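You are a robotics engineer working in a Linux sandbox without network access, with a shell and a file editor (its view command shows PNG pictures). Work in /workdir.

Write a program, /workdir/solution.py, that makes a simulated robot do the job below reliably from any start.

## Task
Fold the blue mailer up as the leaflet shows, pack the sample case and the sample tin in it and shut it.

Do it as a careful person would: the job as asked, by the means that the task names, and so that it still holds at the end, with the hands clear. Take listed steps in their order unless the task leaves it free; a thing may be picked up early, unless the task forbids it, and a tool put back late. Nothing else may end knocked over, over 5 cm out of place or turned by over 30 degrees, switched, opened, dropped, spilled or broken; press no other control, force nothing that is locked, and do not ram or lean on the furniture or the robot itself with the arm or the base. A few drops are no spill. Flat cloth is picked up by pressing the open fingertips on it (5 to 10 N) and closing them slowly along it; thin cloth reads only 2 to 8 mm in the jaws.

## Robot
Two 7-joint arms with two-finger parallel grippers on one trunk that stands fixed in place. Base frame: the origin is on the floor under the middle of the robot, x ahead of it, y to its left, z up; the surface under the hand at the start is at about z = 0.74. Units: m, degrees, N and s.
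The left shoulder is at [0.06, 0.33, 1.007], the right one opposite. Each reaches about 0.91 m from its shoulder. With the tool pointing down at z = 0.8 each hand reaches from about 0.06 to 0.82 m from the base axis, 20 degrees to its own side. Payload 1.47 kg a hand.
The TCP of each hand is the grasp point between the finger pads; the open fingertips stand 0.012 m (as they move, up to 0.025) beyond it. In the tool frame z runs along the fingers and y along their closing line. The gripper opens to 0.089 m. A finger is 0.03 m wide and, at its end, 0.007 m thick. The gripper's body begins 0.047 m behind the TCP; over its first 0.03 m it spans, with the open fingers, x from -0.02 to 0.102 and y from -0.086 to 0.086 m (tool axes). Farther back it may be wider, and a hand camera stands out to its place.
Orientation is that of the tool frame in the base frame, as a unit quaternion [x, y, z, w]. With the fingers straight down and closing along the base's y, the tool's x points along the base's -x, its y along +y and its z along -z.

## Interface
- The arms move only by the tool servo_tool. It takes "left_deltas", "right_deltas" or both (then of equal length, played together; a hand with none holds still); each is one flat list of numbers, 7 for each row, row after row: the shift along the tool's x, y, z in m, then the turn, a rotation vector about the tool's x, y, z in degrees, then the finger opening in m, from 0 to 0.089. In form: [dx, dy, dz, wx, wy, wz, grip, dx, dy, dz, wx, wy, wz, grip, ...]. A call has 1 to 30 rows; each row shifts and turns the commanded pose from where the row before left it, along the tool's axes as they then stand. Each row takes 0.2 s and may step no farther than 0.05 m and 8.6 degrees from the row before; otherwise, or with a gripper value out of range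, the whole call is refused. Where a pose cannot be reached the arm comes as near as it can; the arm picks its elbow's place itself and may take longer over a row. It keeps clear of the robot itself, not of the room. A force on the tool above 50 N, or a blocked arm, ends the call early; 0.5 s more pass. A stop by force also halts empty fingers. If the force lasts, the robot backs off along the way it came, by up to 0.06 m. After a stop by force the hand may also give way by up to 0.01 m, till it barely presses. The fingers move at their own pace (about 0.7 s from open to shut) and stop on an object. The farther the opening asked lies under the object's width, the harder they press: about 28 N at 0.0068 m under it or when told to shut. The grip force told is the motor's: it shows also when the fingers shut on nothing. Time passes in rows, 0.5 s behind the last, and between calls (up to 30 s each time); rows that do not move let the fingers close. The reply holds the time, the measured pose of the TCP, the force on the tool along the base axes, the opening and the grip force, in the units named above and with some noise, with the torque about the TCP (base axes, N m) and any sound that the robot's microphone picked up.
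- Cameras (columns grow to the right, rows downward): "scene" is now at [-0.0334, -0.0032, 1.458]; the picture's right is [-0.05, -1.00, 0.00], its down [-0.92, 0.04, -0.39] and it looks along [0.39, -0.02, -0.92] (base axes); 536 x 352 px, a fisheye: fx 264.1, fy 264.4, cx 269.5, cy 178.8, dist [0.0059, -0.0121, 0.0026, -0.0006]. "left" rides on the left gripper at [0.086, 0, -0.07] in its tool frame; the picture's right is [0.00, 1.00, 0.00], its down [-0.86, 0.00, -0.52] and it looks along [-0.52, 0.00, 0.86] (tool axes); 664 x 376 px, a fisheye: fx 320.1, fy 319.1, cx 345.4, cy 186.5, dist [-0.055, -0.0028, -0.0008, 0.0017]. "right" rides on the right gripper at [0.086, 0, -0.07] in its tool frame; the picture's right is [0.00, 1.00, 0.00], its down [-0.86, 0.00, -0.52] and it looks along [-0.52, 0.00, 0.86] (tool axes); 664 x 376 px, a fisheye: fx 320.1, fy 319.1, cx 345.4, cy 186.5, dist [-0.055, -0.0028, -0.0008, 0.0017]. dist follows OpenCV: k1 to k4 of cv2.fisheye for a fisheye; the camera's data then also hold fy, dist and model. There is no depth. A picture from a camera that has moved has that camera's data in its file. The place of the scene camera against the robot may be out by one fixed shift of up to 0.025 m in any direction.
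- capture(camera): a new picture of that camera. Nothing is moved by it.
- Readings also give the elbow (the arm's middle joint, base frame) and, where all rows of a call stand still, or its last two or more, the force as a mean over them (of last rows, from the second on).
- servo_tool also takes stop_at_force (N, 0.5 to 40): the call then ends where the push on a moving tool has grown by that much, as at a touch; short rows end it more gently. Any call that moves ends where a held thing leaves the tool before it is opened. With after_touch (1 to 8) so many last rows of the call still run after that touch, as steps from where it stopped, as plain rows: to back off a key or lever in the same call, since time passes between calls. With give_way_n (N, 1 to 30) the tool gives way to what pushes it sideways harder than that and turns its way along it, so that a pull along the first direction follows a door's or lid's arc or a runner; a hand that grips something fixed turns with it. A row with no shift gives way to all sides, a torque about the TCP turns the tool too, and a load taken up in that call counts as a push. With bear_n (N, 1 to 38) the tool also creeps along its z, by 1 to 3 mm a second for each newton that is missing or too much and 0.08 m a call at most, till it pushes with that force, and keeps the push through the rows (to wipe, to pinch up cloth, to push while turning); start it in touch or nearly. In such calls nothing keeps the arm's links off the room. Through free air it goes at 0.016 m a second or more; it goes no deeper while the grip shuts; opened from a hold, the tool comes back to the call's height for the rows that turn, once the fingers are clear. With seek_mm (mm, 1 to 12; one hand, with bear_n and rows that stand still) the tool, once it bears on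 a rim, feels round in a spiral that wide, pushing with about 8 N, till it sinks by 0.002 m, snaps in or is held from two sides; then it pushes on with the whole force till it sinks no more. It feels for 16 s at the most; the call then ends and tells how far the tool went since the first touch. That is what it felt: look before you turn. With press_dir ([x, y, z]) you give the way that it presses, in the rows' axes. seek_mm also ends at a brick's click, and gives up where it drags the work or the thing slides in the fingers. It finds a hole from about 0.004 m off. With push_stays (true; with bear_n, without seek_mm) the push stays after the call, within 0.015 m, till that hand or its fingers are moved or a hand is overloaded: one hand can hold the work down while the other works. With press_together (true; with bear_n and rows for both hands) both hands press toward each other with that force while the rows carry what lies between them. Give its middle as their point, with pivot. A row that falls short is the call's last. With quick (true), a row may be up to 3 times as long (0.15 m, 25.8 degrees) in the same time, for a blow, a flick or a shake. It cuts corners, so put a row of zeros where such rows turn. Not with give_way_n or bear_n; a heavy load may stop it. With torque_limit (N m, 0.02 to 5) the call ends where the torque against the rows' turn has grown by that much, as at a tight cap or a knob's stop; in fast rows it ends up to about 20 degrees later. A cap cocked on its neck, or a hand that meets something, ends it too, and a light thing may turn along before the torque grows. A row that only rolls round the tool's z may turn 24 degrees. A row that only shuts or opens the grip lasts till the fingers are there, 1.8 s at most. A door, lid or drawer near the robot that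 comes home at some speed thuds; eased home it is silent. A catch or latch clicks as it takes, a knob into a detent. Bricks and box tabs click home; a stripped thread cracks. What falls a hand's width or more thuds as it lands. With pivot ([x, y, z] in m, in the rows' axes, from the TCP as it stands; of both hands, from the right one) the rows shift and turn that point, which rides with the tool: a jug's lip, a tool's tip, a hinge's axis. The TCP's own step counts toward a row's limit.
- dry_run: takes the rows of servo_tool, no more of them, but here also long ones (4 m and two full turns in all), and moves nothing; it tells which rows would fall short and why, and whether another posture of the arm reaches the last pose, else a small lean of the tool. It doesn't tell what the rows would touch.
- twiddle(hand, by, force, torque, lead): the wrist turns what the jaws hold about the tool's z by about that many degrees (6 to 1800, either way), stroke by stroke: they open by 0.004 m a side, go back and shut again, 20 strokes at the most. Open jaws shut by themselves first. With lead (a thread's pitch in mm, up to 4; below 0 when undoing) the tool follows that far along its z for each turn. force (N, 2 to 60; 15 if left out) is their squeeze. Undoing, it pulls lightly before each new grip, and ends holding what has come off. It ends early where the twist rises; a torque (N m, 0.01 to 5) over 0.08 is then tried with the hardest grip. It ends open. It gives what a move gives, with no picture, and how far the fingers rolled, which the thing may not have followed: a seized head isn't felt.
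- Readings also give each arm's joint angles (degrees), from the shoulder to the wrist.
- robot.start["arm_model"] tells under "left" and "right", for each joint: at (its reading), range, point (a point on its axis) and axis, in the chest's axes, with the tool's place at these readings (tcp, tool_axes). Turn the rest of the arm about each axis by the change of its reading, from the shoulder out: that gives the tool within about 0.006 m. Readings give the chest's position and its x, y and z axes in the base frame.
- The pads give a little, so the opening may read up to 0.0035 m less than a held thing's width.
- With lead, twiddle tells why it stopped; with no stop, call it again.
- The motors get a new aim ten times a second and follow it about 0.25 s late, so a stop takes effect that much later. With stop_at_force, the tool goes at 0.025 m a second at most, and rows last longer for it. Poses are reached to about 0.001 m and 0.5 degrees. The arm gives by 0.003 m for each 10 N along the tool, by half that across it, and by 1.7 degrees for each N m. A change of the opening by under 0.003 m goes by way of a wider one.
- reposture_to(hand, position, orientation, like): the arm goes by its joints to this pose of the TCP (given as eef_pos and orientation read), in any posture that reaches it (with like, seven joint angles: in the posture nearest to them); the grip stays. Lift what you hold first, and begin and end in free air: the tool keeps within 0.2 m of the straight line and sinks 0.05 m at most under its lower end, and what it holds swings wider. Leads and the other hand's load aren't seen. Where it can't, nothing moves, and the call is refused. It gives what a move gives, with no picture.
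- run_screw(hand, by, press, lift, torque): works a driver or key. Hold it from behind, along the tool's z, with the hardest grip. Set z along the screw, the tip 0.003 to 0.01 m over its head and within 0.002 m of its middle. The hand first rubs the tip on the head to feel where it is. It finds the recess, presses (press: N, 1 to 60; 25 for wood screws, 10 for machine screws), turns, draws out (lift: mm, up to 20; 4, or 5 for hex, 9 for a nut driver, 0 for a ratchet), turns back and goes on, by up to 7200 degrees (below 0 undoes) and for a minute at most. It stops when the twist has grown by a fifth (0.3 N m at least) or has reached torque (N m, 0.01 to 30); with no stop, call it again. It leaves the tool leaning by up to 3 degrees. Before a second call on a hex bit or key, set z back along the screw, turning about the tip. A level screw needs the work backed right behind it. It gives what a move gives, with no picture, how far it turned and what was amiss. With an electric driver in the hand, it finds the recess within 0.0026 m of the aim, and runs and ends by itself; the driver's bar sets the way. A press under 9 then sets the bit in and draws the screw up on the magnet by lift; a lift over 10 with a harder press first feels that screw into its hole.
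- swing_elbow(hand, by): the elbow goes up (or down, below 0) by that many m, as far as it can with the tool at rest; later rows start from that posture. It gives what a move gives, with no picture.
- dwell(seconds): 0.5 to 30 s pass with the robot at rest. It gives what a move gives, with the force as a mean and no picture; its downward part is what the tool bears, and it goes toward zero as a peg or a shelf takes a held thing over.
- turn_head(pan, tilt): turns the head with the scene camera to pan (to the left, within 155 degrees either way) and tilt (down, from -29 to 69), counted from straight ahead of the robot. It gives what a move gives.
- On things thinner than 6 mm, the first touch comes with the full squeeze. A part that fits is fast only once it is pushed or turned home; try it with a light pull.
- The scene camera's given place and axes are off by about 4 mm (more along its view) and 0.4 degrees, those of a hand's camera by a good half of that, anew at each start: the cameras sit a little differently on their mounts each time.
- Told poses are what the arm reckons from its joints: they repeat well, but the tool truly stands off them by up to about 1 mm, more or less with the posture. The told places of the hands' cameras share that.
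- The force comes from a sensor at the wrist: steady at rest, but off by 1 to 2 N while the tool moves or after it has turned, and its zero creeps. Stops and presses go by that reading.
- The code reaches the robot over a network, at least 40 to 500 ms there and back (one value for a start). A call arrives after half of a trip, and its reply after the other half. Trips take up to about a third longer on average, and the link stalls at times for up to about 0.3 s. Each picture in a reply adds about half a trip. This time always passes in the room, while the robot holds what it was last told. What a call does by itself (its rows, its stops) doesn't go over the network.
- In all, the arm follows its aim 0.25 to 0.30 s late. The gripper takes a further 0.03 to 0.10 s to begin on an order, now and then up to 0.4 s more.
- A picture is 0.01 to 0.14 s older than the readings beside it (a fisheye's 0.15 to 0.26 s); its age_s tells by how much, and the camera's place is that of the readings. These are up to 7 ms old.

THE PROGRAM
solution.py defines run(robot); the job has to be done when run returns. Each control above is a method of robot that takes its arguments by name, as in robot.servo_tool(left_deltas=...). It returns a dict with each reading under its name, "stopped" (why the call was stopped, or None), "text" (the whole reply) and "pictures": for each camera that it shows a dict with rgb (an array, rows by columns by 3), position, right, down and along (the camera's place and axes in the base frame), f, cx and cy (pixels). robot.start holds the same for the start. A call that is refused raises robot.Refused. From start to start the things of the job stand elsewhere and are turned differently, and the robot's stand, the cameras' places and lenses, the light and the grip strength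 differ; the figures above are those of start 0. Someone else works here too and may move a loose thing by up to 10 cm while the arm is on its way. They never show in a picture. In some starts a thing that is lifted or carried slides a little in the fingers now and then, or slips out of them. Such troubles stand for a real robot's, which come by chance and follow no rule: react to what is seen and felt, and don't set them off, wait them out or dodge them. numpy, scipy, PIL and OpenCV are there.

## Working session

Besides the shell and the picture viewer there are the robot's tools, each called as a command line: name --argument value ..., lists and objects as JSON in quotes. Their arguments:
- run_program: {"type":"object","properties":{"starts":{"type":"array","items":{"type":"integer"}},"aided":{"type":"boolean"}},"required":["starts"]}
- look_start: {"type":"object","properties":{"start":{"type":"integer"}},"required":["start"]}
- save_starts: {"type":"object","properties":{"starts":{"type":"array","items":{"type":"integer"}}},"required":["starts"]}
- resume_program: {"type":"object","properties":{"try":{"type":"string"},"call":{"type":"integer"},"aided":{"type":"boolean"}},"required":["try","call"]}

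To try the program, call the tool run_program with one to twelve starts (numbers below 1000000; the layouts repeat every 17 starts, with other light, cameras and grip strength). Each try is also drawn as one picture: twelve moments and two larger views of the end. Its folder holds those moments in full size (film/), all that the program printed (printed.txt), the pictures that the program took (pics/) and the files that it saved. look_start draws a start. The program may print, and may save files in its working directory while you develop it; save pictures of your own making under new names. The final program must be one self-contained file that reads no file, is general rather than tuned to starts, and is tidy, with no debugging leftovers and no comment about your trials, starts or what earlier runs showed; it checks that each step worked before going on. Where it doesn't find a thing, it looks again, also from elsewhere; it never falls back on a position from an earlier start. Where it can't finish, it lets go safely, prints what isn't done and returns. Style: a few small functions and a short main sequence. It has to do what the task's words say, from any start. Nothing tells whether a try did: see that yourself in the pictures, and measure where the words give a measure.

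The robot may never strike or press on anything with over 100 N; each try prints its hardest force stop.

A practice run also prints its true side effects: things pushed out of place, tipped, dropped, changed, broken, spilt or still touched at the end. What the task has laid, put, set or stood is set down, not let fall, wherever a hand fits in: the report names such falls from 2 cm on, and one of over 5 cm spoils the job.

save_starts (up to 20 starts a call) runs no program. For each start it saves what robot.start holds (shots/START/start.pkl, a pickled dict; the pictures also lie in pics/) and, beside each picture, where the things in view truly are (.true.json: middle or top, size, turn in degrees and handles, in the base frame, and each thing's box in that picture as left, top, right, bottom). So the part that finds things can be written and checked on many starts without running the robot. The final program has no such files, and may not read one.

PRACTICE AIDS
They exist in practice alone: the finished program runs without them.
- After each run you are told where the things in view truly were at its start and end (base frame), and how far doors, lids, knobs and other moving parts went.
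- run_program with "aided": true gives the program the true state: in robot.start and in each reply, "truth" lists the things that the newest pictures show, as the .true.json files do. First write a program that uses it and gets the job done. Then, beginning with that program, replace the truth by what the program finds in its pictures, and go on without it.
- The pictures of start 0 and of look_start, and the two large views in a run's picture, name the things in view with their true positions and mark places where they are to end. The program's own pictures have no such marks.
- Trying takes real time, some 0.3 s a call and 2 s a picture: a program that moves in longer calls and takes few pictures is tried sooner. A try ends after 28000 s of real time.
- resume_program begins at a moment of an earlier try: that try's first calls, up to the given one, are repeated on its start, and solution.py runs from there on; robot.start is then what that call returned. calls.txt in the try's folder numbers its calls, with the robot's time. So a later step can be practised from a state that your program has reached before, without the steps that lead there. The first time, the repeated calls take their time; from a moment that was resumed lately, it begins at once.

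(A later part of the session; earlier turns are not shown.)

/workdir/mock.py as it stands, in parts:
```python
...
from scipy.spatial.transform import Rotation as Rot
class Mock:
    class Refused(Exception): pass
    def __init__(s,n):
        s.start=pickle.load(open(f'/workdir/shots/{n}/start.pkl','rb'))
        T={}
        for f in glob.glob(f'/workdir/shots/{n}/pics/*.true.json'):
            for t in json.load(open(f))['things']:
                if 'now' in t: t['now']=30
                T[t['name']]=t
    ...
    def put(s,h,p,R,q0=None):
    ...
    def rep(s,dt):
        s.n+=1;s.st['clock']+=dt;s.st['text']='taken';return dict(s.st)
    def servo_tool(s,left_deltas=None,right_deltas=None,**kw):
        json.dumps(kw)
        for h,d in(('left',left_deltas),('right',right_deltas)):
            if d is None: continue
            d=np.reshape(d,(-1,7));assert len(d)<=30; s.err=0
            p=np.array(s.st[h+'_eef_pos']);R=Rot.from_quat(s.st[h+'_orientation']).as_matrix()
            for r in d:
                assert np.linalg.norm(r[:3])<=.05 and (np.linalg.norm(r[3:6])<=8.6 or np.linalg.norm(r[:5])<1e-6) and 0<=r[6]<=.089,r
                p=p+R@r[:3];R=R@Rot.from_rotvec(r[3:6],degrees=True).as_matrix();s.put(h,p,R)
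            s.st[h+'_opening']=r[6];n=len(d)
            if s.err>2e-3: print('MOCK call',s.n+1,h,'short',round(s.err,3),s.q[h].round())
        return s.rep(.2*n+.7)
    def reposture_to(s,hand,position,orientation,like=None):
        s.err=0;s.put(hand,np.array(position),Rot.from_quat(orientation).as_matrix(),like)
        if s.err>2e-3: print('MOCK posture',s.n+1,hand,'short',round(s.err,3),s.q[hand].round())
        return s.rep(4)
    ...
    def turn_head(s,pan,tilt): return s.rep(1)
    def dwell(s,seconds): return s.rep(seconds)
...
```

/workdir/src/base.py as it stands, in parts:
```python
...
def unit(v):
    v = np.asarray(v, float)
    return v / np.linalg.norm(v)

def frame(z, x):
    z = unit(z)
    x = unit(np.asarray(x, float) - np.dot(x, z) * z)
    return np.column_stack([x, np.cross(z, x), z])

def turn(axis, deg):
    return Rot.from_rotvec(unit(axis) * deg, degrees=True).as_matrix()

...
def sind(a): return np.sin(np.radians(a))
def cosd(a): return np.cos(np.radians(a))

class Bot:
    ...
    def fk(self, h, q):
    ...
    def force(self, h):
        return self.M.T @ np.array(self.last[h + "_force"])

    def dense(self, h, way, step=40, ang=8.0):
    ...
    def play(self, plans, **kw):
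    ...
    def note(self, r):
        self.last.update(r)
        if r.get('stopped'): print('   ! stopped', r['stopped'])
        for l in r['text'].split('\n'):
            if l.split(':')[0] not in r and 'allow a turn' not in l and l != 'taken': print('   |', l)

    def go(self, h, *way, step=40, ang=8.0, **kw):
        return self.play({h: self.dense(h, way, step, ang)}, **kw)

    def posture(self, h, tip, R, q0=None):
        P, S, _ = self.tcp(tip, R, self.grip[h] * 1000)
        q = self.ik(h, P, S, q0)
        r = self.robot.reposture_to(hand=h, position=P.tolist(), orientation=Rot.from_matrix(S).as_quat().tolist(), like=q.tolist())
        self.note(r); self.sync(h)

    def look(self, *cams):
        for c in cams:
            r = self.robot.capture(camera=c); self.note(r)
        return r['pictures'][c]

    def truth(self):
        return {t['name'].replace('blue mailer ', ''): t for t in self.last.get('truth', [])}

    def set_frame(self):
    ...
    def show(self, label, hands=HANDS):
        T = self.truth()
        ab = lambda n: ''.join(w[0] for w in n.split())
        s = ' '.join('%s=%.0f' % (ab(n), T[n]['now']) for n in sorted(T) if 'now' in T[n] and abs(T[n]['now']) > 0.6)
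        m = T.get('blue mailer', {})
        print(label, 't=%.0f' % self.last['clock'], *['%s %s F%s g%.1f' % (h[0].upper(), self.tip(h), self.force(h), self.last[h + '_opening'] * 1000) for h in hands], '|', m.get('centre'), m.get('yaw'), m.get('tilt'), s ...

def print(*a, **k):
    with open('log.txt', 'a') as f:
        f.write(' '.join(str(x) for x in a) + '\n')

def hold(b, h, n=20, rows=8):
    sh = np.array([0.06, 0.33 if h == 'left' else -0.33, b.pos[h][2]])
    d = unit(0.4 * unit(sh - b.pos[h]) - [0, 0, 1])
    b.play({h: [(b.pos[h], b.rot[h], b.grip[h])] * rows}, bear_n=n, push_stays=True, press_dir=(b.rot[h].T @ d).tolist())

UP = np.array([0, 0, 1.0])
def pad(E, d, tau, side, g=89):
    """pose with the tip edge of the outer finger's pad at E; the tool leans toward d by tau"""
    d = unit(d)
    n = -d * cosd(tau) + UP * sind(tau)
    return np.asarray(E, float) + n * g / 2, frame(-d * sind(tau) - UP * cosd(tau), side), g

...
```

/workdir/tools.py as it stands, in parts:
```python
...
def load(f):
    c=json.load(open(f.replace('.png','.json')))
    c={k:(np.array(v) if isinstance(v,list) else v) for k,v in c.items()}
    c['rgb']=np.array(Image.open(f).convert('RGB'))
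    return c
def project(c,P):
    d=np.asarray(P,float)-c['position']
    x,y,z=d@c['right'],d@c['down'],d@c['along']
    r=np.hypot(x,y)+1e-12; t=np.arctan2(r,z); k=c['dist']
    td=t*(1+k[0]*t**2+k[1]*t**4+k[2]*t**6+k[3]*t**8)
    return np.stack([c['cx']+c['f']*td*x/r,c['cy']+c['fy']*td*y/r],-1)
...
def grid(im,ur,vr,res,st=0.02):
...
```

run_program --starts '[8,11]' --aided true

```text
start 8: the program ran to its end; ended at 23 s after 12 calls; force stops 0; side effects: none; picture: runs/010_start8/film.png
truly, at the start (base frame, m): blue mailer middle [0.517, -0.091, 0.741], turned -92.0 degrees; sample case middle [0.544, -0.394, 0.749], turned -86.0 degrees; blue mailer inside top [0.521, -0.091, 0.743], turned -92.0 degrees; sample tin middle [0.657, 0.201, 0.749], turned -97.0 degrees; blue mailer right front ear middle [0.429, -0.201, 0.741], turned to -0.0 degrees (shut 90.0, open 0.0); blue mailer right inner wall middle [0.51, -0.285, 0.741], turned to 0.0 degrees (shut 90.0, open 0.0); blue mailer right wall top middle [0.511, -0.25, 0.741], turned to 0.0 degrees (shut 90.0, open 0.0); blue mailer right outer wall middle [0.512, -0.215, 0.741], turned to -0.0 degrees (shut 90.0, open 0.0); blue mailer front wall middle [0.432, -0.087, 0.741], turned to 0.0 degrees (shut 90.0, open 0.0); blue mailer right back ear middle [0.597, -0.208, 0.741], turned to 0.0 degrees (shut 90.0, open 0.0); blue mailer back wall middle [0.603, -0.094, 0.741], turned to -0.0 degrees (shut 90.0, open 0.0)
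truly, at the end (base frame, m): blue mailer middle [0.517, -0.091, 0.741], turned -92.0 degrees; sample case middle [0.544, -0.394, 0.749], turned -86.0 degrees; blue mailer inside top [0.521, -0.091, 0.743], turned -92.0 degrees; sample tin middle [0.657, 0.201, 0.749], turned -97.0 degrees; blue mailer left outer wall middle [0.522, 0.034, 0.741], turned to -0.0 degrees (shut 90.0, open 0.0); blue mailer left wall top middle [0.524, 0.069, 0.741], turned to 0.0 degrees (shut 90.0, open 0.0); blue mailer left back ear middle [0.606, 0.02, 0.741], turned to 0.0 degrees (shut 90.0, open 0.0); blue mailer left front ear middle [0.438, 0.026, 0.741], turned to -0.0 degrees (shut 90.0, open 0.0); blue mailer left inner wall middle [0.525, 0.103, 0.741], turned to 0.0 degrees (shut 90.0, open 0.0); blue mailer back wall middle [0.603, -0.094, 0.741], turned to -0.0 degrees (shut 90.0, open 0.0); blue mailer front wall middle [0.432, -0.087, 0.741], turned to 0.0 degrees (shut 90.0, open 0.0); blue mailer left lid wing middle [0.691, 0.008, 0.741], turned to 0.0 degrees (shut 90.0, open 0.0); blue mailer lid middle [0.687, -0.097, 0.741], turned to -0.0 degrees (shut 90.0, open 0.0); blue mailer right outer wall middle [0.512, -0.215, 0.741], turned to -0.0 degrees (shut 90.0, open 0.0); blue mailer right inner wall middle [0.51, -0.285, 0.741], turned to 0.0 degrees (shut 90.0, open 0.0); blue mailer right back ear middle [0.597, -0.208, 0.741], turned to 0.0 degrees (shut 90.0, open 0.0)
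truly, parts that move: blue mailer right front ear turns from 90 (shut) to 0 (open) degrees: -0 at the start, -0 to -0 on the way, -0 at the end; blue mailer right inner wall turns from 90 (shut) to 0 (open) degrees: 0 at the start, 0 to 0 on the way, 0 at the end; blue mailer right wall top turns from 90 (shut) to 0 (open) degrees: 0 at the start, 0 to 0 on the way, 0 at the end; blue mailer right outer wall turns from 90 (shut) to 0 (open) degrees: -0 at the start, -0 to -0 on the way, -0 at the end; blue mailer front wall turns from 90 (shut) to 0 (open) degrees: 0 at the start, 0 to 0 on the way, 0 at the end; blue mailer right back ear turns from 90 (shut) to 0 (open) degrees: 0 at the start, 0 to 0 on the way, 0 at the end; blue mailer back wall turns from 90 (shut) to 0 (open) degrees: -0 at the start, -0 to -0 on the way, -0 at the end; blue mailer right lid wing turns from 90 (shut) to 0 (open) degrees: 0 at the start, 0 to 0 on the way, 0 at the end

start 11: the program ran to its end; ended at 76 s after 26 calls; force stops 0; side effects: sample mailer is still touched; sample mailer front is still touched; sample mailer left front ear is still touched; sample mailer left side is still touched; picture: runs/010_start11/film.png
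truly, at the start (base frame, m): blue mailer middle [0.451, -0.105, 0.741], turned -95.0 degrees; sample case middle [0.595, -0.343, 0.749], turned 97.0 degrees; blue mailer inside top [0.455, -0.105, 0.743], turned -95.0 degrees; sample tin middle [0.409, 0.274, 0.749], turned -132.0 degrees; blue mailer left inner wall middle [0.467, 0.088, 0.741], turned to 0.0 degrees (shut 90.0, open 0.0); blue mailer left wall top middle [0.464, 0.054, 0.741], turned to 0.0 degrees (shut 90.0, open 0.0); blue mailer left outer wall middle [0.461, 0.02, 0.741], turned to -0.0 degrees (shut 90.0, open 0.0); blue mailer right outer wall middle [0.441, -0.23, 0.741], turned to -0.0 degrees (shut 90.0, open 0.0); blue mailer right front ear middle [0.358, -0.211, 0.741], turned to -0.0 degrees (shut 90.0, open 0.0); blue mailer left front ear middle [0.377, 0.015, 0.741], turned to -0.0 degrees (shut 90.0, open 0.0); blue mailer right wall top middle [0.438, -0.264, 0.741], turned to 0.0 degrees (shut 90.0, open 0.0); blue mailer right inner wall middle [0.435, -0.298, 0.741], turned to 0.0 degrees (shut 90.0, open 0.0); blue mailer left back ear middle [0.544, 0.001, 0.741], turned to 0.0 degrees (shut 90.0, open 0.0); blue mailer right back ear middle [0.526, -0.225, 0.741], turned to 0.0 degrees (shut 90.0, open 0.0); blue mailer front wall middle [0.366, -0.098, 0.741], turned to 0.0 degrees (shut 90.0, open 0.0); blue mailer back wall middle [0.537, -0.112, 0.741], turned to -0.0 degrees (shut 90.0, open 0.0)
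truly, at the end (base frame, m): blue mailer middle [0.451, -0.104, 0.742], turned -95.0 degrees; sample case middle [0.595, -0.343, 0.749], turned 97.0 degrees; blue mailer inside top [0.455, -0.105, 0.743], turned -95.0 degrees; sample tin middle [0.409, 0.274, 0.749], turned -132.0 degrees; blue mailer left front ear middle [0.377, 0.016, 0.741], turned to 0.0 degrees (shut 90.0, open 0.0); blue mailer left outer wall middle [0.462, 0.02, 0.742], turned to 0.1 degrees (shut 90.0, open 0.0); blue mailer right front ear middle [0.36, -0.182, 0.765], turned to 100.3 degrees (shut 90.0, open 0.0); blue mailer right wall top middle [0.438, -0.263, 0.742], turned to -0.0 degrees (shut 90.0, open 0.0); blue mailer front wall middle [0.366, -0.097, 0.741], turned to 0.0 degrees (shut 90.0, open 0.0); blue mailer right inner wall middle [0.435, -0.298, 0.742], turned to -0.0 degrees (shut 90.0, open 0.0); blue mailer right outer wall middle [0.441, -0.229, 0.742], turned to -0.0 degrees (shut 90.0, open 0.0); blue mailer left wall top middle [0.465, 0.055, 0.742], turned to -0.0 degrees (shut 90.0, open 0.0); blue mailer left inner wall middle [0.468, 0.089, 0.742], turned to -0.0 degrees (shut 90.0, open 0.0); blue mailer left back ear middle [0.545, 0.002, 0.742], turned to 0.6 degrees (shut 90.0, open 0.0); blue mailer back wall middle [0.537, -0.111, 0.742], turned to 0.0 degrees (shut 90.0, open 0.0); blue mailer right back ear middle [0.525, -0.225, 0.742], turned to -0.0 degrees (shut 90.0, open 0.0)
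truly, parts that move: blue mailer left inner wall turns from 90 (shut) to 0 (open) degrees: 0 at the start, 0 to 0 on the way, -0 at the end; blue mailer left wall top turns from 90 (shut) to 0 (open) degrees: 0 at the start, 0 to 0 on the way, -0 at the end; blue mailer left outer wall turns from 90 (shut) to 0 (open) degrees: -0 at the start, -0 to 0.7 on the way, 0.1 at the end; blue mailer right outer wall turns from 90 (shut) to 0 (open) degrees: -0 at the start, -0 to -0 on the way, -0 at the end; blue mailer right front ear turns from 90 (shut) to 0 (open) degrees: -0 at the start, -0 to 167.3 on the way, 100.3 at the end; blue mailer left front ear turns from 90 (shut) to 0 (open) degrees: -0 at the start, -0 to 0.6 on the way, 0 at the end; blue mailer right wall top turns from 90 (shut) to 0 (open) degrees: 0 at the start, 0 to 0 on the way, -0 at the end; blue mailer right inner wall turns from 90 (shut) to 0 (open) degrees: 0 at the start, 0 to 0 on the way, -0 at the end
```

```bash
cd /workdir; for R in $(ls -d runs/* | tail -2); do cat $R/log.txt; done; python3 - <<'EOF'
from tools import *
import glob
R=sorted(glob.glob('runs/*start8'))[-1]
ims=[]
for f in sorted(glob.glob(R+'/pics/*right.png'))[1:]:
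    c=load(f)
    a=np.radians(-92);eu=np.array([np.cos(a),np.sin(a),0]);ev=np.array([-np.sin(a),np.cos(a),0])
    ur,vr,res=(-.12,.12),(-.02,.30),0.0005
    U,V=np.meshgrid(np.arange(ur[0],ur[1],res),np.arange(vr[1],vr[0],-res))
    P=np.array([.517,-.091,.87])-.1*eu+U[...,None]*ev+V[...,None]*np.array([0,0,1])
    m=project(c,P).astype(np.float32)
    im=cv2.remap(c['rgb'],m[...,0],m[...,1],cv2.INTER_CUBIC)
    ims.append(grid((255*(im/255.)**.6).astype(np.uint8),ur,vr,res))
Image.fromarray(np.hstack(ims)).save('v/a.png')
EOF
```

```text
hold t=18 L [-80.9 -51.7   2.3] F[-0.9 -3.1 28.1] g84.7 R [189.8 -80.5 250.2] F[ 0.1 -0.5 -0.4] g88.7 | [0.451, -0.105, 0.742] -95.0 0 
edge t=22 R [ 95.3 -79.9   2.1] F[11.8  1.2  6.1] g89.1 | [0.451, -0.105, 0.742] -95.0 0 
arc t=25 R [ 81.  -80.9  36.1] F[ 8.3 -1.1  5.4] g89.1 | [0.451, -0.105, 0.741] -95.0 0 rfe=43
released t=28 R [114.  -80.5  38.1] F[ 0.4 -0.3  0. ] g88.7 | [0.451, -0.105, 0.742] -95.0 0 rfe=17
scooped t=31 R [ 73.5 -80.3  58.8] F[ 1.2  0.2 -1.4] g88.7 | [0.451, -0.105, 0.742] -95.0 1 low=1 rfe=58
   released t=32 R [113.9 -80.3  52.4] F[ 0.2 -0.5 -0.3] g88.7 | [0.451, -0.105, 0.742] -95.0 0 rfe=26
fold 90 t=36 R [ 96.9 -80.7  32.2] F[ 0.9 -0.  -0.9] g0.0 | [0.451, -0.104, 0.742] -95.0 0 rfe=86
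   released t=38 R [150.1 -80.4  11.3] F[-0.  -0.6  0.1] g0.0 | [0.451, -0.104, 0.742] -95.0 0 rfe=42
fold 120 t=40 R [ 80.4 -80.7  28.4] F[ 1.  -0.2  0. ] g0.0 | [0.451, -0.104, 0.742] -95.0 0 rfe=114
   released t=42 R [149.6 -80.4  11.8] F[-0.2 -0.3  0.1] g0.0 | [0.451, -0.104, 0.742] -95.0 0 rfe=56
fold 150 t=45 R [ 62.6 -80.2  26. ] F[ 0.5 -0.1  0.7] g0.0 | [0.451, -0.104, 0.742] -95.0 0 rfe=140
   released t=47 R [149.5 -80.7  11.8] F[ 0.2 -0.3  0. ] g0.0 | [0.451, -0.104, 0.742] -95.0 0 rfe=70
fold 175 t=50 R [ 57.9 -80.8  12.7] F[-0.  -0.8  0.8] g0.0 | [0.451, -0.104, 0.742] -95.0 0 rfe=167
   released t=53 R [149.8 -80.8  11.7] F[-0.3 -0.2 -0.1] g0.0 | [0.451, -0.104, 0.742] -95.0 0 rfe=86
fold 175 t=56 R [ 57.5 -80.8  12.8] F[ 1.1 -0.4  1.1] g0.0 | [0.451, -0.104, 0.742] -95.0 0 rfe=167
dwell t=67 R [ 57.1 -81.   12.6] F[ 0.2 -0.2  1. ] g0.0 | [0.451, -0.104, 0.742] -95.0 0 rfe=167
   released t=69 R [148.6 -80.7  11.8] F[-0.1 -0.3 -0.2] g0.0 | [0.451, -0.104, 0.742] -95.0 0 rfe=100
dwell t=76 L [-81.6 -51.5   2. ] F[-1.7 -2.4 27. ] g84.3 R [149.3 -81.1  11.9] F[-0.4 -0.5 -0.3] g0.0 | [0.451, -0.104, 0.742] -95.0 0 rfe=100cat: runs/010_start8/log.txt: No such file or directory
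```

View /workdir/v/a.png

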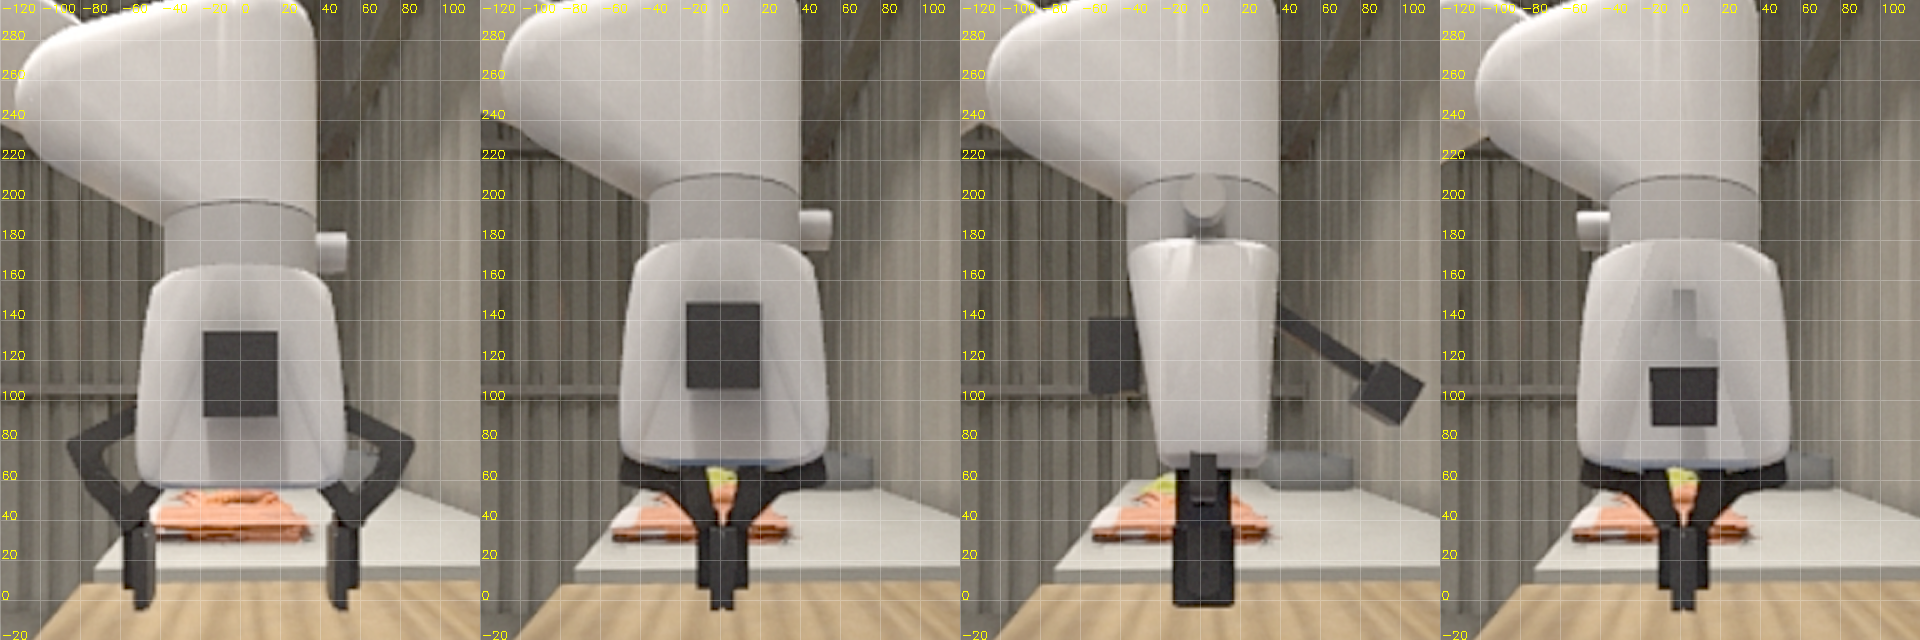

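```bash
cd /workdir
python3 - <<'EOF'
s=open('mock.py').read()
s=s.replace("class Mock:",'''from scipy.spatial import cKDTree
def boxpts(x,y,z,st=8):
    g=[np.linspace(a,b,max(2,int(abs(b-a)/st)+2)) for a,b in(x,y,z)]
    P=np.stack(np.meshgrid(*g),-1).reshape(-1,3)
    return P[np.any([(P[:,i]==g[i][0])|(P[:,i]==g[i][-1]) for i in range(3)],0)]
def hand_pts(g):
    """tool frame mm; returns (tip points, other points)"""
    g*=1000;t=np.sqrt(55**2-(g/2-9)**2)-30;A=[];B=[]
    for s in(-1,1):
        A+=[boxpts((-15,15),(s*g/2,s*(g/2+6.5)),(t-10,t))]
        B+=[boxpts((-15,15),(s*g/2,s*(g/2+13)),(t-38,t-10)),boxpts((-13,13),(s*(g/2+5),s*(g/2+25)),(t-60,t-50)),boxpts((-7,7),(s*(g/2+10),s*(51+g*.39)),(t-72-g*.1,t-58-g*.2))]
    B+=[boxpts((-28,28),(-52,52),(-90,-44)),boxpts((-35,35),(-47,47),(-150,-90)),boxpts((-57,-30),(-17,17),(-118,-80)),boxpts((78,107),(-15,15),(-98,-66)),boxpts((35,80),(-6,6),(-115,-95))]
    return np.vstack(A),np.vstack(B)
def arm_pts(h,q,g):
    P,T,pts,ax=kin.fk(h,q,True);A,B=hand_pts(g)
    W=[P+A@T.T/1000,P+B@T.T/1000];r=[np.zeros(len(A)+len(B))]
    top=pts[6]-T[:,2]*.097
    for a,b,rad in((pts[6],top,.04),(top,pts[5],.042),(pts[5]-ax[5]*.04,pts[5]+ax[5]*.04,.042),(pts[5],pts[3],.05)):
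        W.append(np.linspace(a,b,12));r.append(np.full(12,rad))
    return np.vstack(W),np.concatenate(r),len(A)
def clearance(q,g):
    (a,ra,na),(b,rb,nb)=[arm_pts(h,q[h],g[h]) for h in('left','right')]
    d=cKDTree(a[ra==0]).query(b)[0]-rb;e=np.linalg.norm(a[ra>0][:,None]-b,axis=2)-ra[ra>0][:,None]-rb
    return min(d.min(),e.min())*1000,min((a[na:,2]-ra[na:]).min(),(b[nb:,2]-rb[nb:]).min())*1000-740
class Mock:''')
i=s.index("        for h,d in(('left'");j=s.index("    def reposture_to")
s=s[:i]+'''        D={h:np.reshape(d,(-1,7)) for h,d in(('left',left_deltas),('right',right_deltas)) if d is not None}
        n=len(list(D.values())[0]);assert n<=30;s.err=0;cl=[]
        for i in range(n):
            for h in D:
                r=D[h][i];p=np.array(s.st[h+'_eef_pos']);R=Rot.from_quat(s.st[h+'_orientation']).as_matrix()
                assert np.linalg.norm(r[:3])<=.05 and (np.linalg.norm(r[3:6])<=8.6 or np.linalg.norm(r[:5])<1e-6) and 0<=r[6]<=.089,r
                s.put(h,p+R@r[:3],R@Rot.from_rotvec(r[3:6],degrees=True).as_matrix());s.st[h+'_opening']=r[6]
            if i%2==0 or i==n-1: cl.append(clearance(s.q,{h:s.st[h+'_opening'] for h in s.q}))
        cl=np.min(cl,0)
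        if s.err>2e-3 or cl[0]<20 or cl[1]<-1:
            import traceback
            w=[f'{f.name}:{f.lineno}' for f in traceback.extract_stack() if 'solution' in f.filename][:-1]
            print('MOCK call',s.n+1,' '.join(w),'short',round(s.err*1000),'hands %.0f table %.0f'%tuple(cl),*[(h,s.q[h].round().astype(int).tolist()) for h in D if s.err>2e-3])
        return s.rep(.2*n+.7)
'''+s[j:]
open('mock.py','w').write(s)
EOF
cat > src/e7.py <<'EOF'
def lift(b,h,H,d,side,way,**kw):
    H=np.array([*H,0.0]); d=unit(d)
    b.go(h,*[pad(H+d*r+UP*z,d,t,side,g) for r,z,t,g in way],**kw)
def run(robot):
    b = Bot(robot); b.set_frame()
    robot.turn_head(pan=-10, tilt=50)
    DL = frame([0,0,-1],[-1,0,0]); DR = frame([0,0,-1],[1,0,0])
    R=('right',)
    b.go('right',[330,-50,270])
    if b.o[0]>0.5:
        LL=turn([0,1,0],-30)@DL
        b.posture('left', [-60,0,200], LL); b.posture('right', [150,-100,250], DR)
        b.go('left', ([-30,0,12], LL, 80)); hold(b,'left',24,8); b.show('hold')
        b.look('right'); b.set_frame()
        L=63; F=lambda *w,**k: lift(b,'right',[30,-54],[0,-1,0],[1,0,0],w,**k)
        F((L+6,40,3,89),(L+6,6,3,89)); F((L+6,-2,3,89),(L-7,-2,3,89),step=3); b.show('edge')
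        F(*[(L*cosd(a)-8,L*sind(a)-1,3,89) for a in np.arange(3,16,3)]); b.show('arc')
        F(*[(L*cosd(a)-8,L*sind(a)-1,3+(a-15)*1.6,89) for a in np.arange(18,31,3)]); b.show('arc')
        F((25,30,35,89),(0,35,35,89),step=5); b.show('up')
        F((70,25,35,89),step=15); b.show('released')
        F((70,90,35,89)); b.set_frame()
        L=131; F=lambda *w,**k: lift(b,'right',[93,0],[1,0,0],[0,1,0],w,**k)
        F((L+8,90,3,89),(L+8,6,3,89)); b.look('right'); F((L+8,-2,3,89),(L-5,-2,3,89),step=3); b.show('edge')
        F(*[(L-80+80*cosd(a)-5,80*sind(a)-1,3,89) for a in np.arange(3,16,3)]); b.show('arc',R)
        F(*[(L-80+80*cosd(a)-5,80*sind(a)-1,3+(a-15)*1.6,89) for a in np.arange(18,31,3)]); b.show('arc',R)
        F((100,35,40,89),step=5); b.show('in',R)
        F((65,18,45,89),step=5); b.show('in',R)
        F((45,18,45,89),step=5); b.show('in',R)
        F((25,35,45,89),step=5); b.show('in',R)
        b.look('right')
        F((140,25,45,89),step=15); b.show('released',R)
    else:
        b.posture('left', [-80,-50,200], DL); b.posture('right', [190,-80,250], frame([0,0,-1],[0,1,0]))
        b.go('left', ([-80,-50,5], DL, 80)); hold(b,'left',22,8); b.show('hold')
        b.look('right'); b.set_frame()
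        L=49.5; F=lambda *w,**k: lift(b,'right',[90,-80],[1,0,0],[0,1,0],w,**k)
        F((L+6,40,3,89),(L+6,6,3,89)); F((L+6,-2,3,89),(L-5,-2,3,89),step=3); b.show('edge')
        F(*[(L*cosd(a)-5,L*sind(a)-1,3+max(0,a-15)*1.6,89) for a in np.arange(3,31,3)],(20,23,35,89),step=5); b.show('arc',R)
        F((55,20,45,89),(60,11,45,0),step=15); b.show('   released',R)
        if b.truth()['right front ear']['now']<5: return
        way=[(40,11,45,0),(25,22,45,0),(5,29,45,0)]
        for t in (0,3,6,12,24,30):
            F(*way,(-14,27,45,0),step=15)
            if t: b.note(robot.dwell(seconds=t))
            b.show('fold %d'%t,R)
            F(*way[::-1],step=15); b.show('   released',R)
EOF
cat src/base.py src/e7.py > solution.py; python3 mock.py 8 11
```

```text
MOCK call 9 run:196 <lambda>:195 lift:183 go:123 short 0 hands 15 table 7
MOCK call 10 run:197 <lambda>:195 lift:183 go:123 short 0 hands 17 table 12
mock ok 8 25 calls 48 s
mock ok 11 28 calls 125 s
```

```bash
cd /workdir && sed -i 's/\[30,-54\]/[45,-54]/' src/e7.py && cat src/base.py src/e7.py > solution.py; python3 mock.py 8
```

```text
mock ok 8 25 calls 47 s
```

run_program --starts '[8,11]' --aided true

```text
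start 8: the program ran to its end; ended at 52 s after 25 calls; force stops 0; side effects: sample mailer is still touched; picture: runs/011_start8/film.png
truly, at the start (base frame, m): blue mailer middle [0.517, -0.091, 0.741], turned -92.0 degrees; sample case middle [0.544, -0.394, 0.749], turned -86.0 degrees; blue mailer inside top [0.521, -0.091, 0.743], turned -92.0 degrees; sample tin middle [0.657, 0.201, 0.749], turned -97.0 degrees; blue mailer right front ear middle [0.429, -0.201, 0.741], turned to -0.0 degrees (shut 90.0, open 0.0); blue mailer right inner wall middle [0.51, -0.285, 0.741], turned to 0.0 degrees (shut 90.0, open 0.0); blue mailer right wall top middle [0.511, -0.25, 0.741], turned to 0.0 degrees (shut 90.0, open 0.0); blue mailer right outer wall middle [0.512, -0.215, 0.741], turned to -0.0 degrees (shut 90.0, open 0.0); blue mailer front wall middle [0.432, -0.087, 0.741], turned to 0.0 degrees (shut 90.0, open 0.0); blue mailer right back ear middle [0.597, -0.208, 0.741], turned to 0.0 degrees (shut 90.0, open 0.0); blue mailer back wall middle [0.603, -0.094, 0.741], turned to -0.0 degrees (shut 90.0, open 0.0)
truly, at the end (base frame, m): blue mailer middle [0.519, -0.048, 0.741], turned -91.0 degrees; sample case middle [0.544, -0.394, 0.749], turned -86.0 degrees; blue mailer inside top [0.523, -0.048, 0.743], turned -91.0 degrees; sample tin middle [0.657, 0.201, 0.749], turned -97.0 degrees; blue mailer right inner wall middle [0.515, -0.238, 0.768], turned to 5.0 degrees (shut 90.0, open 0.0); blue mailer front wall middle [0.434, -0.047, 0.742], turned to 0.3 degrees (shut 90.0, open 0.0); blue mailer back wall middle [0.604, -0.05, 0.742], turned to 0.0 degrees (shut 90.0, open 0.0); blue mailer right wall top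 middle [0.515, -0.207, 0.753], turned to 12.6 degrees (shut 90.0, open 0.0); blue mailer left outer wall middle [0.521, 0.077, 0.742], turned to 0.1 degrees (shut 90.0, open 0.0); blue mailer right outer wall middle [0.516, -0.173, 0.746], turned to 8.9 degrees (shut 90.0, open 0.0); blue mailer left front ear middle [0.437, 0.067, 0.742], turned to 0.3 degrees (shut 90.0, open 0.0); blue mailer right front ear middle [0.432, -0.16, 0.742], turned to 0.0 degrees (shut 90.0, open 0.0); blue mailer left back ear middle [0.605, 0.064, 0.742], turned to 0.3 degrees (shut 90.0, open 0.0); blue mailer right back ear middle [0.6, -0.164, 0.742], turned to 0.0 degrees (shut 90.0, open 0.0); blue mailer left wall top middle [0.522, 0.111, 0.742], turned to -0.0 degrees (shut 90.0, open 0.0); blue mailer lid middle [0.688, -0.052, 0.742], turned to -0.0 degrees (shut 90.0, open 0.0)
truly, parts that move: blue mailer right front ear turns from 90 (shut) to 0 (open) degrees: -0 at the start, -0 to -0 on the way, 0 at the end; blue mailer right inner wall turns from 90 (shut) to 0 (open) degrees: 0 at the start, 0 to 16.2 on the way, 5 at the end; blue mailer right wall top turns from 90 (shut) to 0 (open) degrees: 0 at the start, 0 to 32.1 on the way, 12.6 at the end; blue mailer right outer wall turns from 90 (shut) to 0 (open) degrees: -0 at the start, -0 to 24.5 on the way, 8.9 at the end; blue mailer front wall turns from 90 (shut) to 0 (open) degrees: 0 at the start, 0 to 11.1 on the way, 0.3 at the end; blue mailer right back ear turns from 90 (shut) to 0 (open) degrees: 0 at the start, 0 to 0 on the way, 0 at the end; blue mailer back wall turns from 90 (shut) to 0 (open) degrees: -0 at the start, -0 to 0.1 on the way, 0 at the end; blue mailer right lid wing turns from 90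 (shut) to 0 (open) degrees: 0 at the start, 0 to 0 on the way, 0 at the end

start 11: the program ran to its end; ended at 132 s after 28 calls; force stops 0; side effects: sample mailer is still touched; sample mailer front is still touched; picture: runs/011_start11/film.png
truly, at the start (base frame, m): blue mailer middle [0.451, -0.105, 0.741], turned -95.0 degrees; sample case middle [0.595, -0.343, 0.749], turned 97.0 degrees; blue mailer inside top [0.455, -0.105, 0.743], turned -95.0 degrees; sample tin middle [0.409, 0.274, 0.749], turned -132.0 degrees; blue mailer left inner wall middle [0.467, 0.088, 0.741], turned to 0.0 degrees (shut 90.0, open 0.0); blue mailer left wall top middle [0.464, 0.054, 0.741], turned to 0.0 degrees (shut 90.0, open 0.0); blue mailer left outer wall middle [0.461, 0.02, 0.741], turned to -0.0 degrees (shut 90.0, open 0.0); blue mailer right outer wall middle [0.441, -0.23, 0.741], turned to -0.0 degrees (shut 90.0, open 0.0); blue mailer right front ear middle [0.358, -0.211, 0.741], turned to -0.0 degrees (shut 90.0, open 0.0); blue mailer left front ear middle [0.377, 0.015, 0.741], turned to -0.0 degrees (shut 90.0, open 0.0); blue mailer right wall top middle [0.438, -0.264, 0.741], turned to 0.0 degrees (shut 90.0, open 0.0); blue mailer right inner wall middle [0.435, -0.298, 0.741], turned to 0.0 degrees (shut 90.0, open 0.0); blue mailer left back ear middle [0.544, 0.001, 0.741], turned to 0.0 degrees (shut 90.0, open 0.0); blue mailer right back ear middle [0.526, -0.225, 0.741], turned to 0.0 degrees (shut 90.0, open 0.0); blue mailer front wall middle [0.366, -0.098, 0.741], turned to 0.0 degrees (shut 90.0, open 0.0); blue mailer back wall middle [0.537, -0.112, 0.741], turned to -0.0 degrees (shut 90.0, open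 0.0)
truly, at the end (base frame, m): blue mailer middle [0.453, -0.096, 0.741], turned -96.0 degrees; sample case middle [0.595, -0.343, 0.749], turned 97.0 degrees; blue mailer inside top [0.457, -0.096, 0.743], turned -96.0 degrees; sample tin middle [0.409, 0.274, 0.749], turned -132.0 degrees; blue mailer left front ear middle [0.381, 0.026, 0.742], turned to 0.2 degrees (shut 90.0, open 0.0); blue mailer right front ear middle [0.358, -0.2, 0.745], turned to 9.2 degrees (shut 90.0, open 0.0); blue mailer left outer wall middle [0.466, 0.029, 0.742], turned to 0.1 degrees (shut 90.0, open 0.0); blue mailer front wall middle [0.368, -0.087, 0.741], turned to 0.0 degrees (shut 90.0, open 0.0); blue mailer right wall top middle [0.437, -0.255, 0.742], turned to -0.0 degrees (shut 90.0, open 0.0); blue mailer right inner wall middle [0.433, -0.289, 0.742], turned to 0.0 degrees (shut 90.0, open 0.0); blue mailer right outer wall middle [0.44, -0.22, 0.742], turned to -0.0 degrees (shut 90.0, open 0.0); blue mailer left wall top middle [0.469, 0.063, 0.742], turned to -0.0 degrees (shut 90.0, open 0.0); blue mailer left inner wall middle [0.473, 0.097, 0.742], turned to -0.0 degrees (shut 90.0, open 0.0); blue mailer left back ear middle [0.548, 0.009, 0.742], turned to 0.2 degrees (shut 90.0, open 0.0); blue mailer back wall middle [0.538, -0.104, 0.742], turned to -0.0 degrees (shut 90.0, open 0.0); blue mailer right back ear middle [0.525, -0.217, 0.742], turned to 0.0 degrees (shut 90.0, open 0.0)
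truly, parts that move: blue mailer left inner wall turns from 90 (shut) to 0 (open) degrees: 0 at the start, 0 to 0 on the way, -0 at the end; blue mailer left wall top turns from 90 (shut) to 0 (open) degrees: 0 at the start, 0 to 0 on the way, -0 at the end; blue mailer left outer wall turns from 90 (shut) to 0 (open) degrees: -0 at the start, -0 to 0.2 on the way, 0.1 at the end; blue mailer right outer wall turns from 90 (shut) to 0 (open) degrees: -0 at the start, -0 to -0 on the way, -0 at the end; blue mailer right front ear turns from 90 (shut) to 0 (open) degrees: -0 at the start, -0.1 to 9.2 on the way, 9.2 at the end; blue mailer left front ear turns from 90 (shut) to 0 (open) degrees: -0 at the start, -0 to 0.2 on the way, 0.2 at the end; blue mailer right wall top turns from 90 (shut) to 0 (open) degrees: 0 at the start, 0 to 0 on the way, -0 at the end; blue mailer right inner wall turns from 90 (shut) to 0 (open) degrees: 0 at the start, 0 to 0 on the way, 0 at the end
```

```bash
cd /workdir; for R in $(ls -d runs/* | tail -2); do cat $R/log.txt; done
```

```text
hold t=18 L [-80.2 -51.4   2.4] F[-1.  -2.6 25.1] g84.0 R [189.1 -79.4 250.6] F[ 0.  -0.2 -0.2] g88.7 | [0.451, -0.105, 0.742] -95.0 0 
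edge t=23 L [-80.2 -51.5   2.4] F[-1.  -2.7 25.2] g84.0 R [ 95.1 -79.5   2. ] F[11.1  1.2  5.8] g89.1 | [0.451, -0.105, 0.742] -95.0 0 
arc t=28 R [ 74.7 -80.7  47.9] F[ 0.2 -0.7  0.1] g88.7 | [0.453, -0.096, 0.741] -96.0 0 rfe=9
   released t=30 R [151.6 -80.6  10.8] F[ 0.1 -0.1 -0.1] g0.0 | [0.453, -0.096, 0.741] -96.0 0 rfe=9
fold 0 t=33 R [ 77.1 -80.5  26.9] F[ 0.  -0.3 -0.2] g0.0 | [0.453, -0.096, 0.741] -96.0 0 rfe=9
   released t=35 R [131.9 -80.7  10. ] F[ 0.2 -0.1  0. ] g0.0 | [0.453, -0.096, 0.741] -96.0 0 rfe=9
fold 3 t=40 R [ 77.6 -81.   26.9] F[ 0.3 -0.5 -0.1] g0.0 | [0.453, -0.096, 0.741] -96.0 0 rfe=9
   released t=42 R [131.2 -80.9  10.9] F[-0.1 -0.3  0. ] g0.0 | [0.453, -0.096, 0.741] -96.0 0 rfe=9
fold 6 t=51 R [ 77.5 -80.6  26.7] F[ 0.1 -0.3  0. ] g0.0 | [0.453, -0.096, 0.741] -96.0 0 rfe=9
   released t=52 R [130.8 -80.7  10.8] F[ 0.3 -0.6 -0.2] g0.0 | [0.453, -0.096, 0.741] -96.0 0 rfe=9
fold 12 t=67 R [ 77.5 -80.8  26.4] F[ 0.1 -0.5 -0.4] g0.0 | [0.453, -0.096, 0.741] -96.0 0 rfe=9
   released t=69 R [131.2 -80.5  10.7] F[-0.1 -0.2  0. ] g0.0 | [0.453, -0.096, 0.741] -96.0 0 rfe=9
fold 24 t=96 R [ 77.6 -80.5  27.4] F[ 0.2 -0.3 -0.4] g0.0 | [0.453, -0.096, 0.741] -96.0 0 rfe=9
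   released t=97 R [131.3 -80.3  10.7] F[ 0.  -0.4 -0.4] g0.0 | [0.453, -0.096, 0.741] -96.0 0 rfe=9
fold 30 t=130 R [ 77.3 -80.8  26.6] F[-0.2 -0.  -0.1] g0.0 | [0.453, -0.096, 0.741] -96.0 0 rfe=9
   released t=132 R [131.9 -81.   10.5] F[ 0.  -0.5 -0.1] g0.0 | [0.453, -0.096, 0.741] -96.0 0 rfe=9
hold t=15 L [-31.5  -0.6   9.8] F[ 5.4  1.7 24. ] g82.9 R [ 149.8 -100.5  250. ] F[-0.3  0.1 -0.5] g88.8 | [0.517, -0.091, 0.741] -92.0 0 
edge t=20 L [-31.4  -1.    9.7] F[ 5.5  1.1 23.9] g82.9 R [ 44.8 -72.    1.7] F[-0.2 -9.8  7.3] g89.3 | [0.517, -0.091, 0.741] -92.0 0 
arc t=22 L [-31.6  -0.2   9.6] F[ 5.7  0.9 24.9] g82.4 R [ 45.9 -68.1  14.3] F[-0.4 -6.8 -1.8] g88.8 | [0.519, -0.09, 0.741] -92.0 0 fw=11
arc t=25 L [-31.7   0.2   9.6] F[ 5.7  1.3 24.5] g82.4 R [ 45.1 -61.8  51. ] F[ 0.1  0.2 -0.3] g88.8 | [0.52, -0.09, 0.741] -91.0 0 
up t=28 L [-31.7   0.1   9.6] F[ 5.5  1.  25. ] g82.4 R [ 45.6 -18.1  61.2] F[-0.1 -0.  -0.3] g88.8 | [0.52, -0.09, 0.741] -91.0 0 
released t=30 L [-31.7   0.2   9.7] F[ 5.3  0.7 24.1] g82.4 R [ 45.8 -88.   51.5] F[-0.1  0.1 -0.1] g88.8 | [0.52, -0.09, 0.741] -91.0 0 
edge t=38 L [-31.3  -1.9   9.6] F[ 5.5  0.5 24. ] g82.4 R [179.7   0.2   2.1] F[6.5 0.2 1.7] g88.8 | [0.52, -0.09, 0.741] -91.0 0 
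arc t=40 R [176.6   0.3  22.4] F[6.1 0.3 0.6] g89.3 | [0.52, -0.09, 0.741] -91.0 0 riw=8 row=2 rwt=8
arc t=41 R [172.5   0.3  60.4] F[ 5.1 -0.6  1.8] g89.3 | [0.52, -0.09, 0.741] -91.0 0 riw=15 row=4 rwt=15
in t=43 R [158.8  -0.8  64.5] F[ 0.7 -0.4 -0.4] g88.8 | [0.52, -0.09, 0.741] -91.0 0 riw=11 row=13 rwt=15
in t=45 R [132.4   0.8  49.8] F[ 8.6 -1.6  2. ] g88.8 | [0.52, -0.09, 0.741] -91.0 0 riw=16 row=10 rwt=26
in t=47 R [115.9   3.1  50. ] F[12.8  0.1  2.8] g89.3 | [0.522, -0.074, 0.741] -91.0 0 riw=11 row=10 rwt=32
in t=50 R [86.9 -0.3 66.6] F[ 1.6 -0.1 -0.4] g88.8 | [0.519, -0.048, 0.741] -91.0 0 riw=7 row=24 rwt=19
released t=52 R [201.7  -0.5  57.1] F[ 0.   0.  -0.2] g88.8 | [0.519, -0.048, 0.741] -91.0 0 riw=5 row=9 rwt=13
```

```bash
cd /workdir
cat >> src/base.py <<'EOF'

def pads(H,d,side,way):
    H=np.array([*H,0.0]); d=unit(d)
    return [pad(H+d*r+UP*z,d,t,side,g) for r,z,t,g in way]
def lift(b,h,H,d,side,way,**kw):
    b.go(h,*pads(H,d,side,way),**kw)
def mirror(w):
    if not isinstance(w,tuple): return np.array(w)*[-1,1,1]
    return (np.array(w[0])*[-1,1,1], None if w[1] is None else np.diag([-1,1,1])@w[1]@np.diag([1,-1,1]), *w[2:])
def both(b,way,step=40,**kw):
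    return b.play({'right':b.dense('right',way,step),'left':b.dense('left',[mirror(w) for w in way],step)},**kw)
EOF
cat > src/e8.py <<'EOF'
def run(robot):
    b = Bot(robot); b.set_frame()
    robot.turn_head(pan=-10, tilt=50)
    DL = frame([0,0,-1],[-1,0,0]); DR = frame([0,0,-1],[1,0,0]); DF=frame([0,0,-1],[0,1,0])
    R=('right',)
    b.go('right',[330,-50,270])
    if b.o[0]<0.5:
        b.posture('left', [-130,50,200], DF); b.posture('right', [130,50,200], DF)
        b.look('right','left'); b.set_frame()
        L=52.8; F=lambda *w,**k: both(b,pads([82.2,180],[1,0,0],[0,1,0],w),**k)
        F((L+6,40,4,70),(L+6,6,4,70)); F((L+6,-2,4,70),(L-4,-2,4,70),step=3); b.show('edge')
        F(*[(L*cosd(a)-4,L*sind(a)-1,4,70) for a in np.arange(3,22,3)]); b.show('arc')
        F(*[(L*cosd(a)-4,L*sind(a)-1,4,70) for a in np.arange(24,46,3)]); b.show('arc')
        F((L+10,35,4,70),step=10); b.show('released')
        F((L+10,75,4,70)); b.set_frame()
        L=131; F=lambda *w,**k: both(b,pads([93,0],[1,0,0],[0,1,0],w),**k)
        F((L+8,70,3,89),(L+8,6,3,89)); F((L+8,-2,3,89),(L-4,-2,3,89),step=3); b.show('edge')
        F(*[(L-72+72*cosd(a)-4,72*sind(a)-1,3,89) for a in np.arange(3,31,3)]); b.show('arc')
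        F(*[(L-72+72*cosd(a)-4,72*sind(a)-1,3,89) for a in np.arange(35,61,5)]); b.show('arc')
        F((140,60,3,89),step=10); b.show('released')
        F((140,120,3,89))
        LL=turn([0,1,0],-30)@DL; b.set_frame()
        b.go('left', ([-30,0,120], LL, 80),[-30,0,12]); hold(b,'left',26,8); b.show('hold')
        b.set_frame()
        L=63; F=lambda *w,**k: lift(b,'right',[45,-54],[0,-1,0],[1,0,0],w,**k)
        F((L+6,90,3,89),(L+6,6,3,89)); F((L+6,-2,3,89),(L-7,-2,3,89),step=3); b.show('edge')
        F(*[(L*cosd(a)-8,L*sind(a)-1,3,89) for a in np.arange(3,43,3)]); b.show('arc')
        F((75,40,3,89),step=10); b.show('released')
    else:
        b.posture('left', [-80,-50,200], DL); b.posture('right', [190,-80,250], DF)
        b.go('left', ([-80,-50,5], DL, 80)); hold(b,'left',26,8); b.show('hold')
        b.look('right'); b.set_frame()
        L=49.5; F=lambda *w,**k: lift(b,'right',[90,-80],[1,0,0],[0,1,0],w,**k)
        F((L+6,40,3,89),(L+6,6,3,89)); F((L+6,-2,3,89),(L-4,-2,3,89),step=3); b.show('edge')
        F(*[(L*cosd(a)-4,L*sind(a)-1,3,89) for a in np.arange(3,43,3)]); b.show('arc',R)
        F((L+10,30,6,89),(L+10,15,45,89),(L+6,6,45,89),step=10)
        F((L-12,6,45,89),(25,15,45,89),(15,27,45,89),step=5)
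        F((55,20,45,89),(60,11,45,0),step=15); b.show('   released',R)
        if b.truth()['right front ear']['now']<20: return
        way=[(40,11,45,0),(25,22,45,0),(5,29,45,0)]
        for t in (0,3,6,12,30):
            F(*way,(-14,27,45,0),step=15)
            if t: b.note(robot.dwell(seconds=t))
            b.show('fold %d'%t,R)
            F(*way[::-1],step=15); b.show('   released',R)
EOF
cat src/base.py src/e8.py > solution.py; python3 mock.py 8 11
```

```text
mock ok 8 27 calls 102 s
MOCK call 10 run:204 <lambda>:201 both:191 short 0 hands 15 table 30
mock ok 11 24 calls 51 s
```

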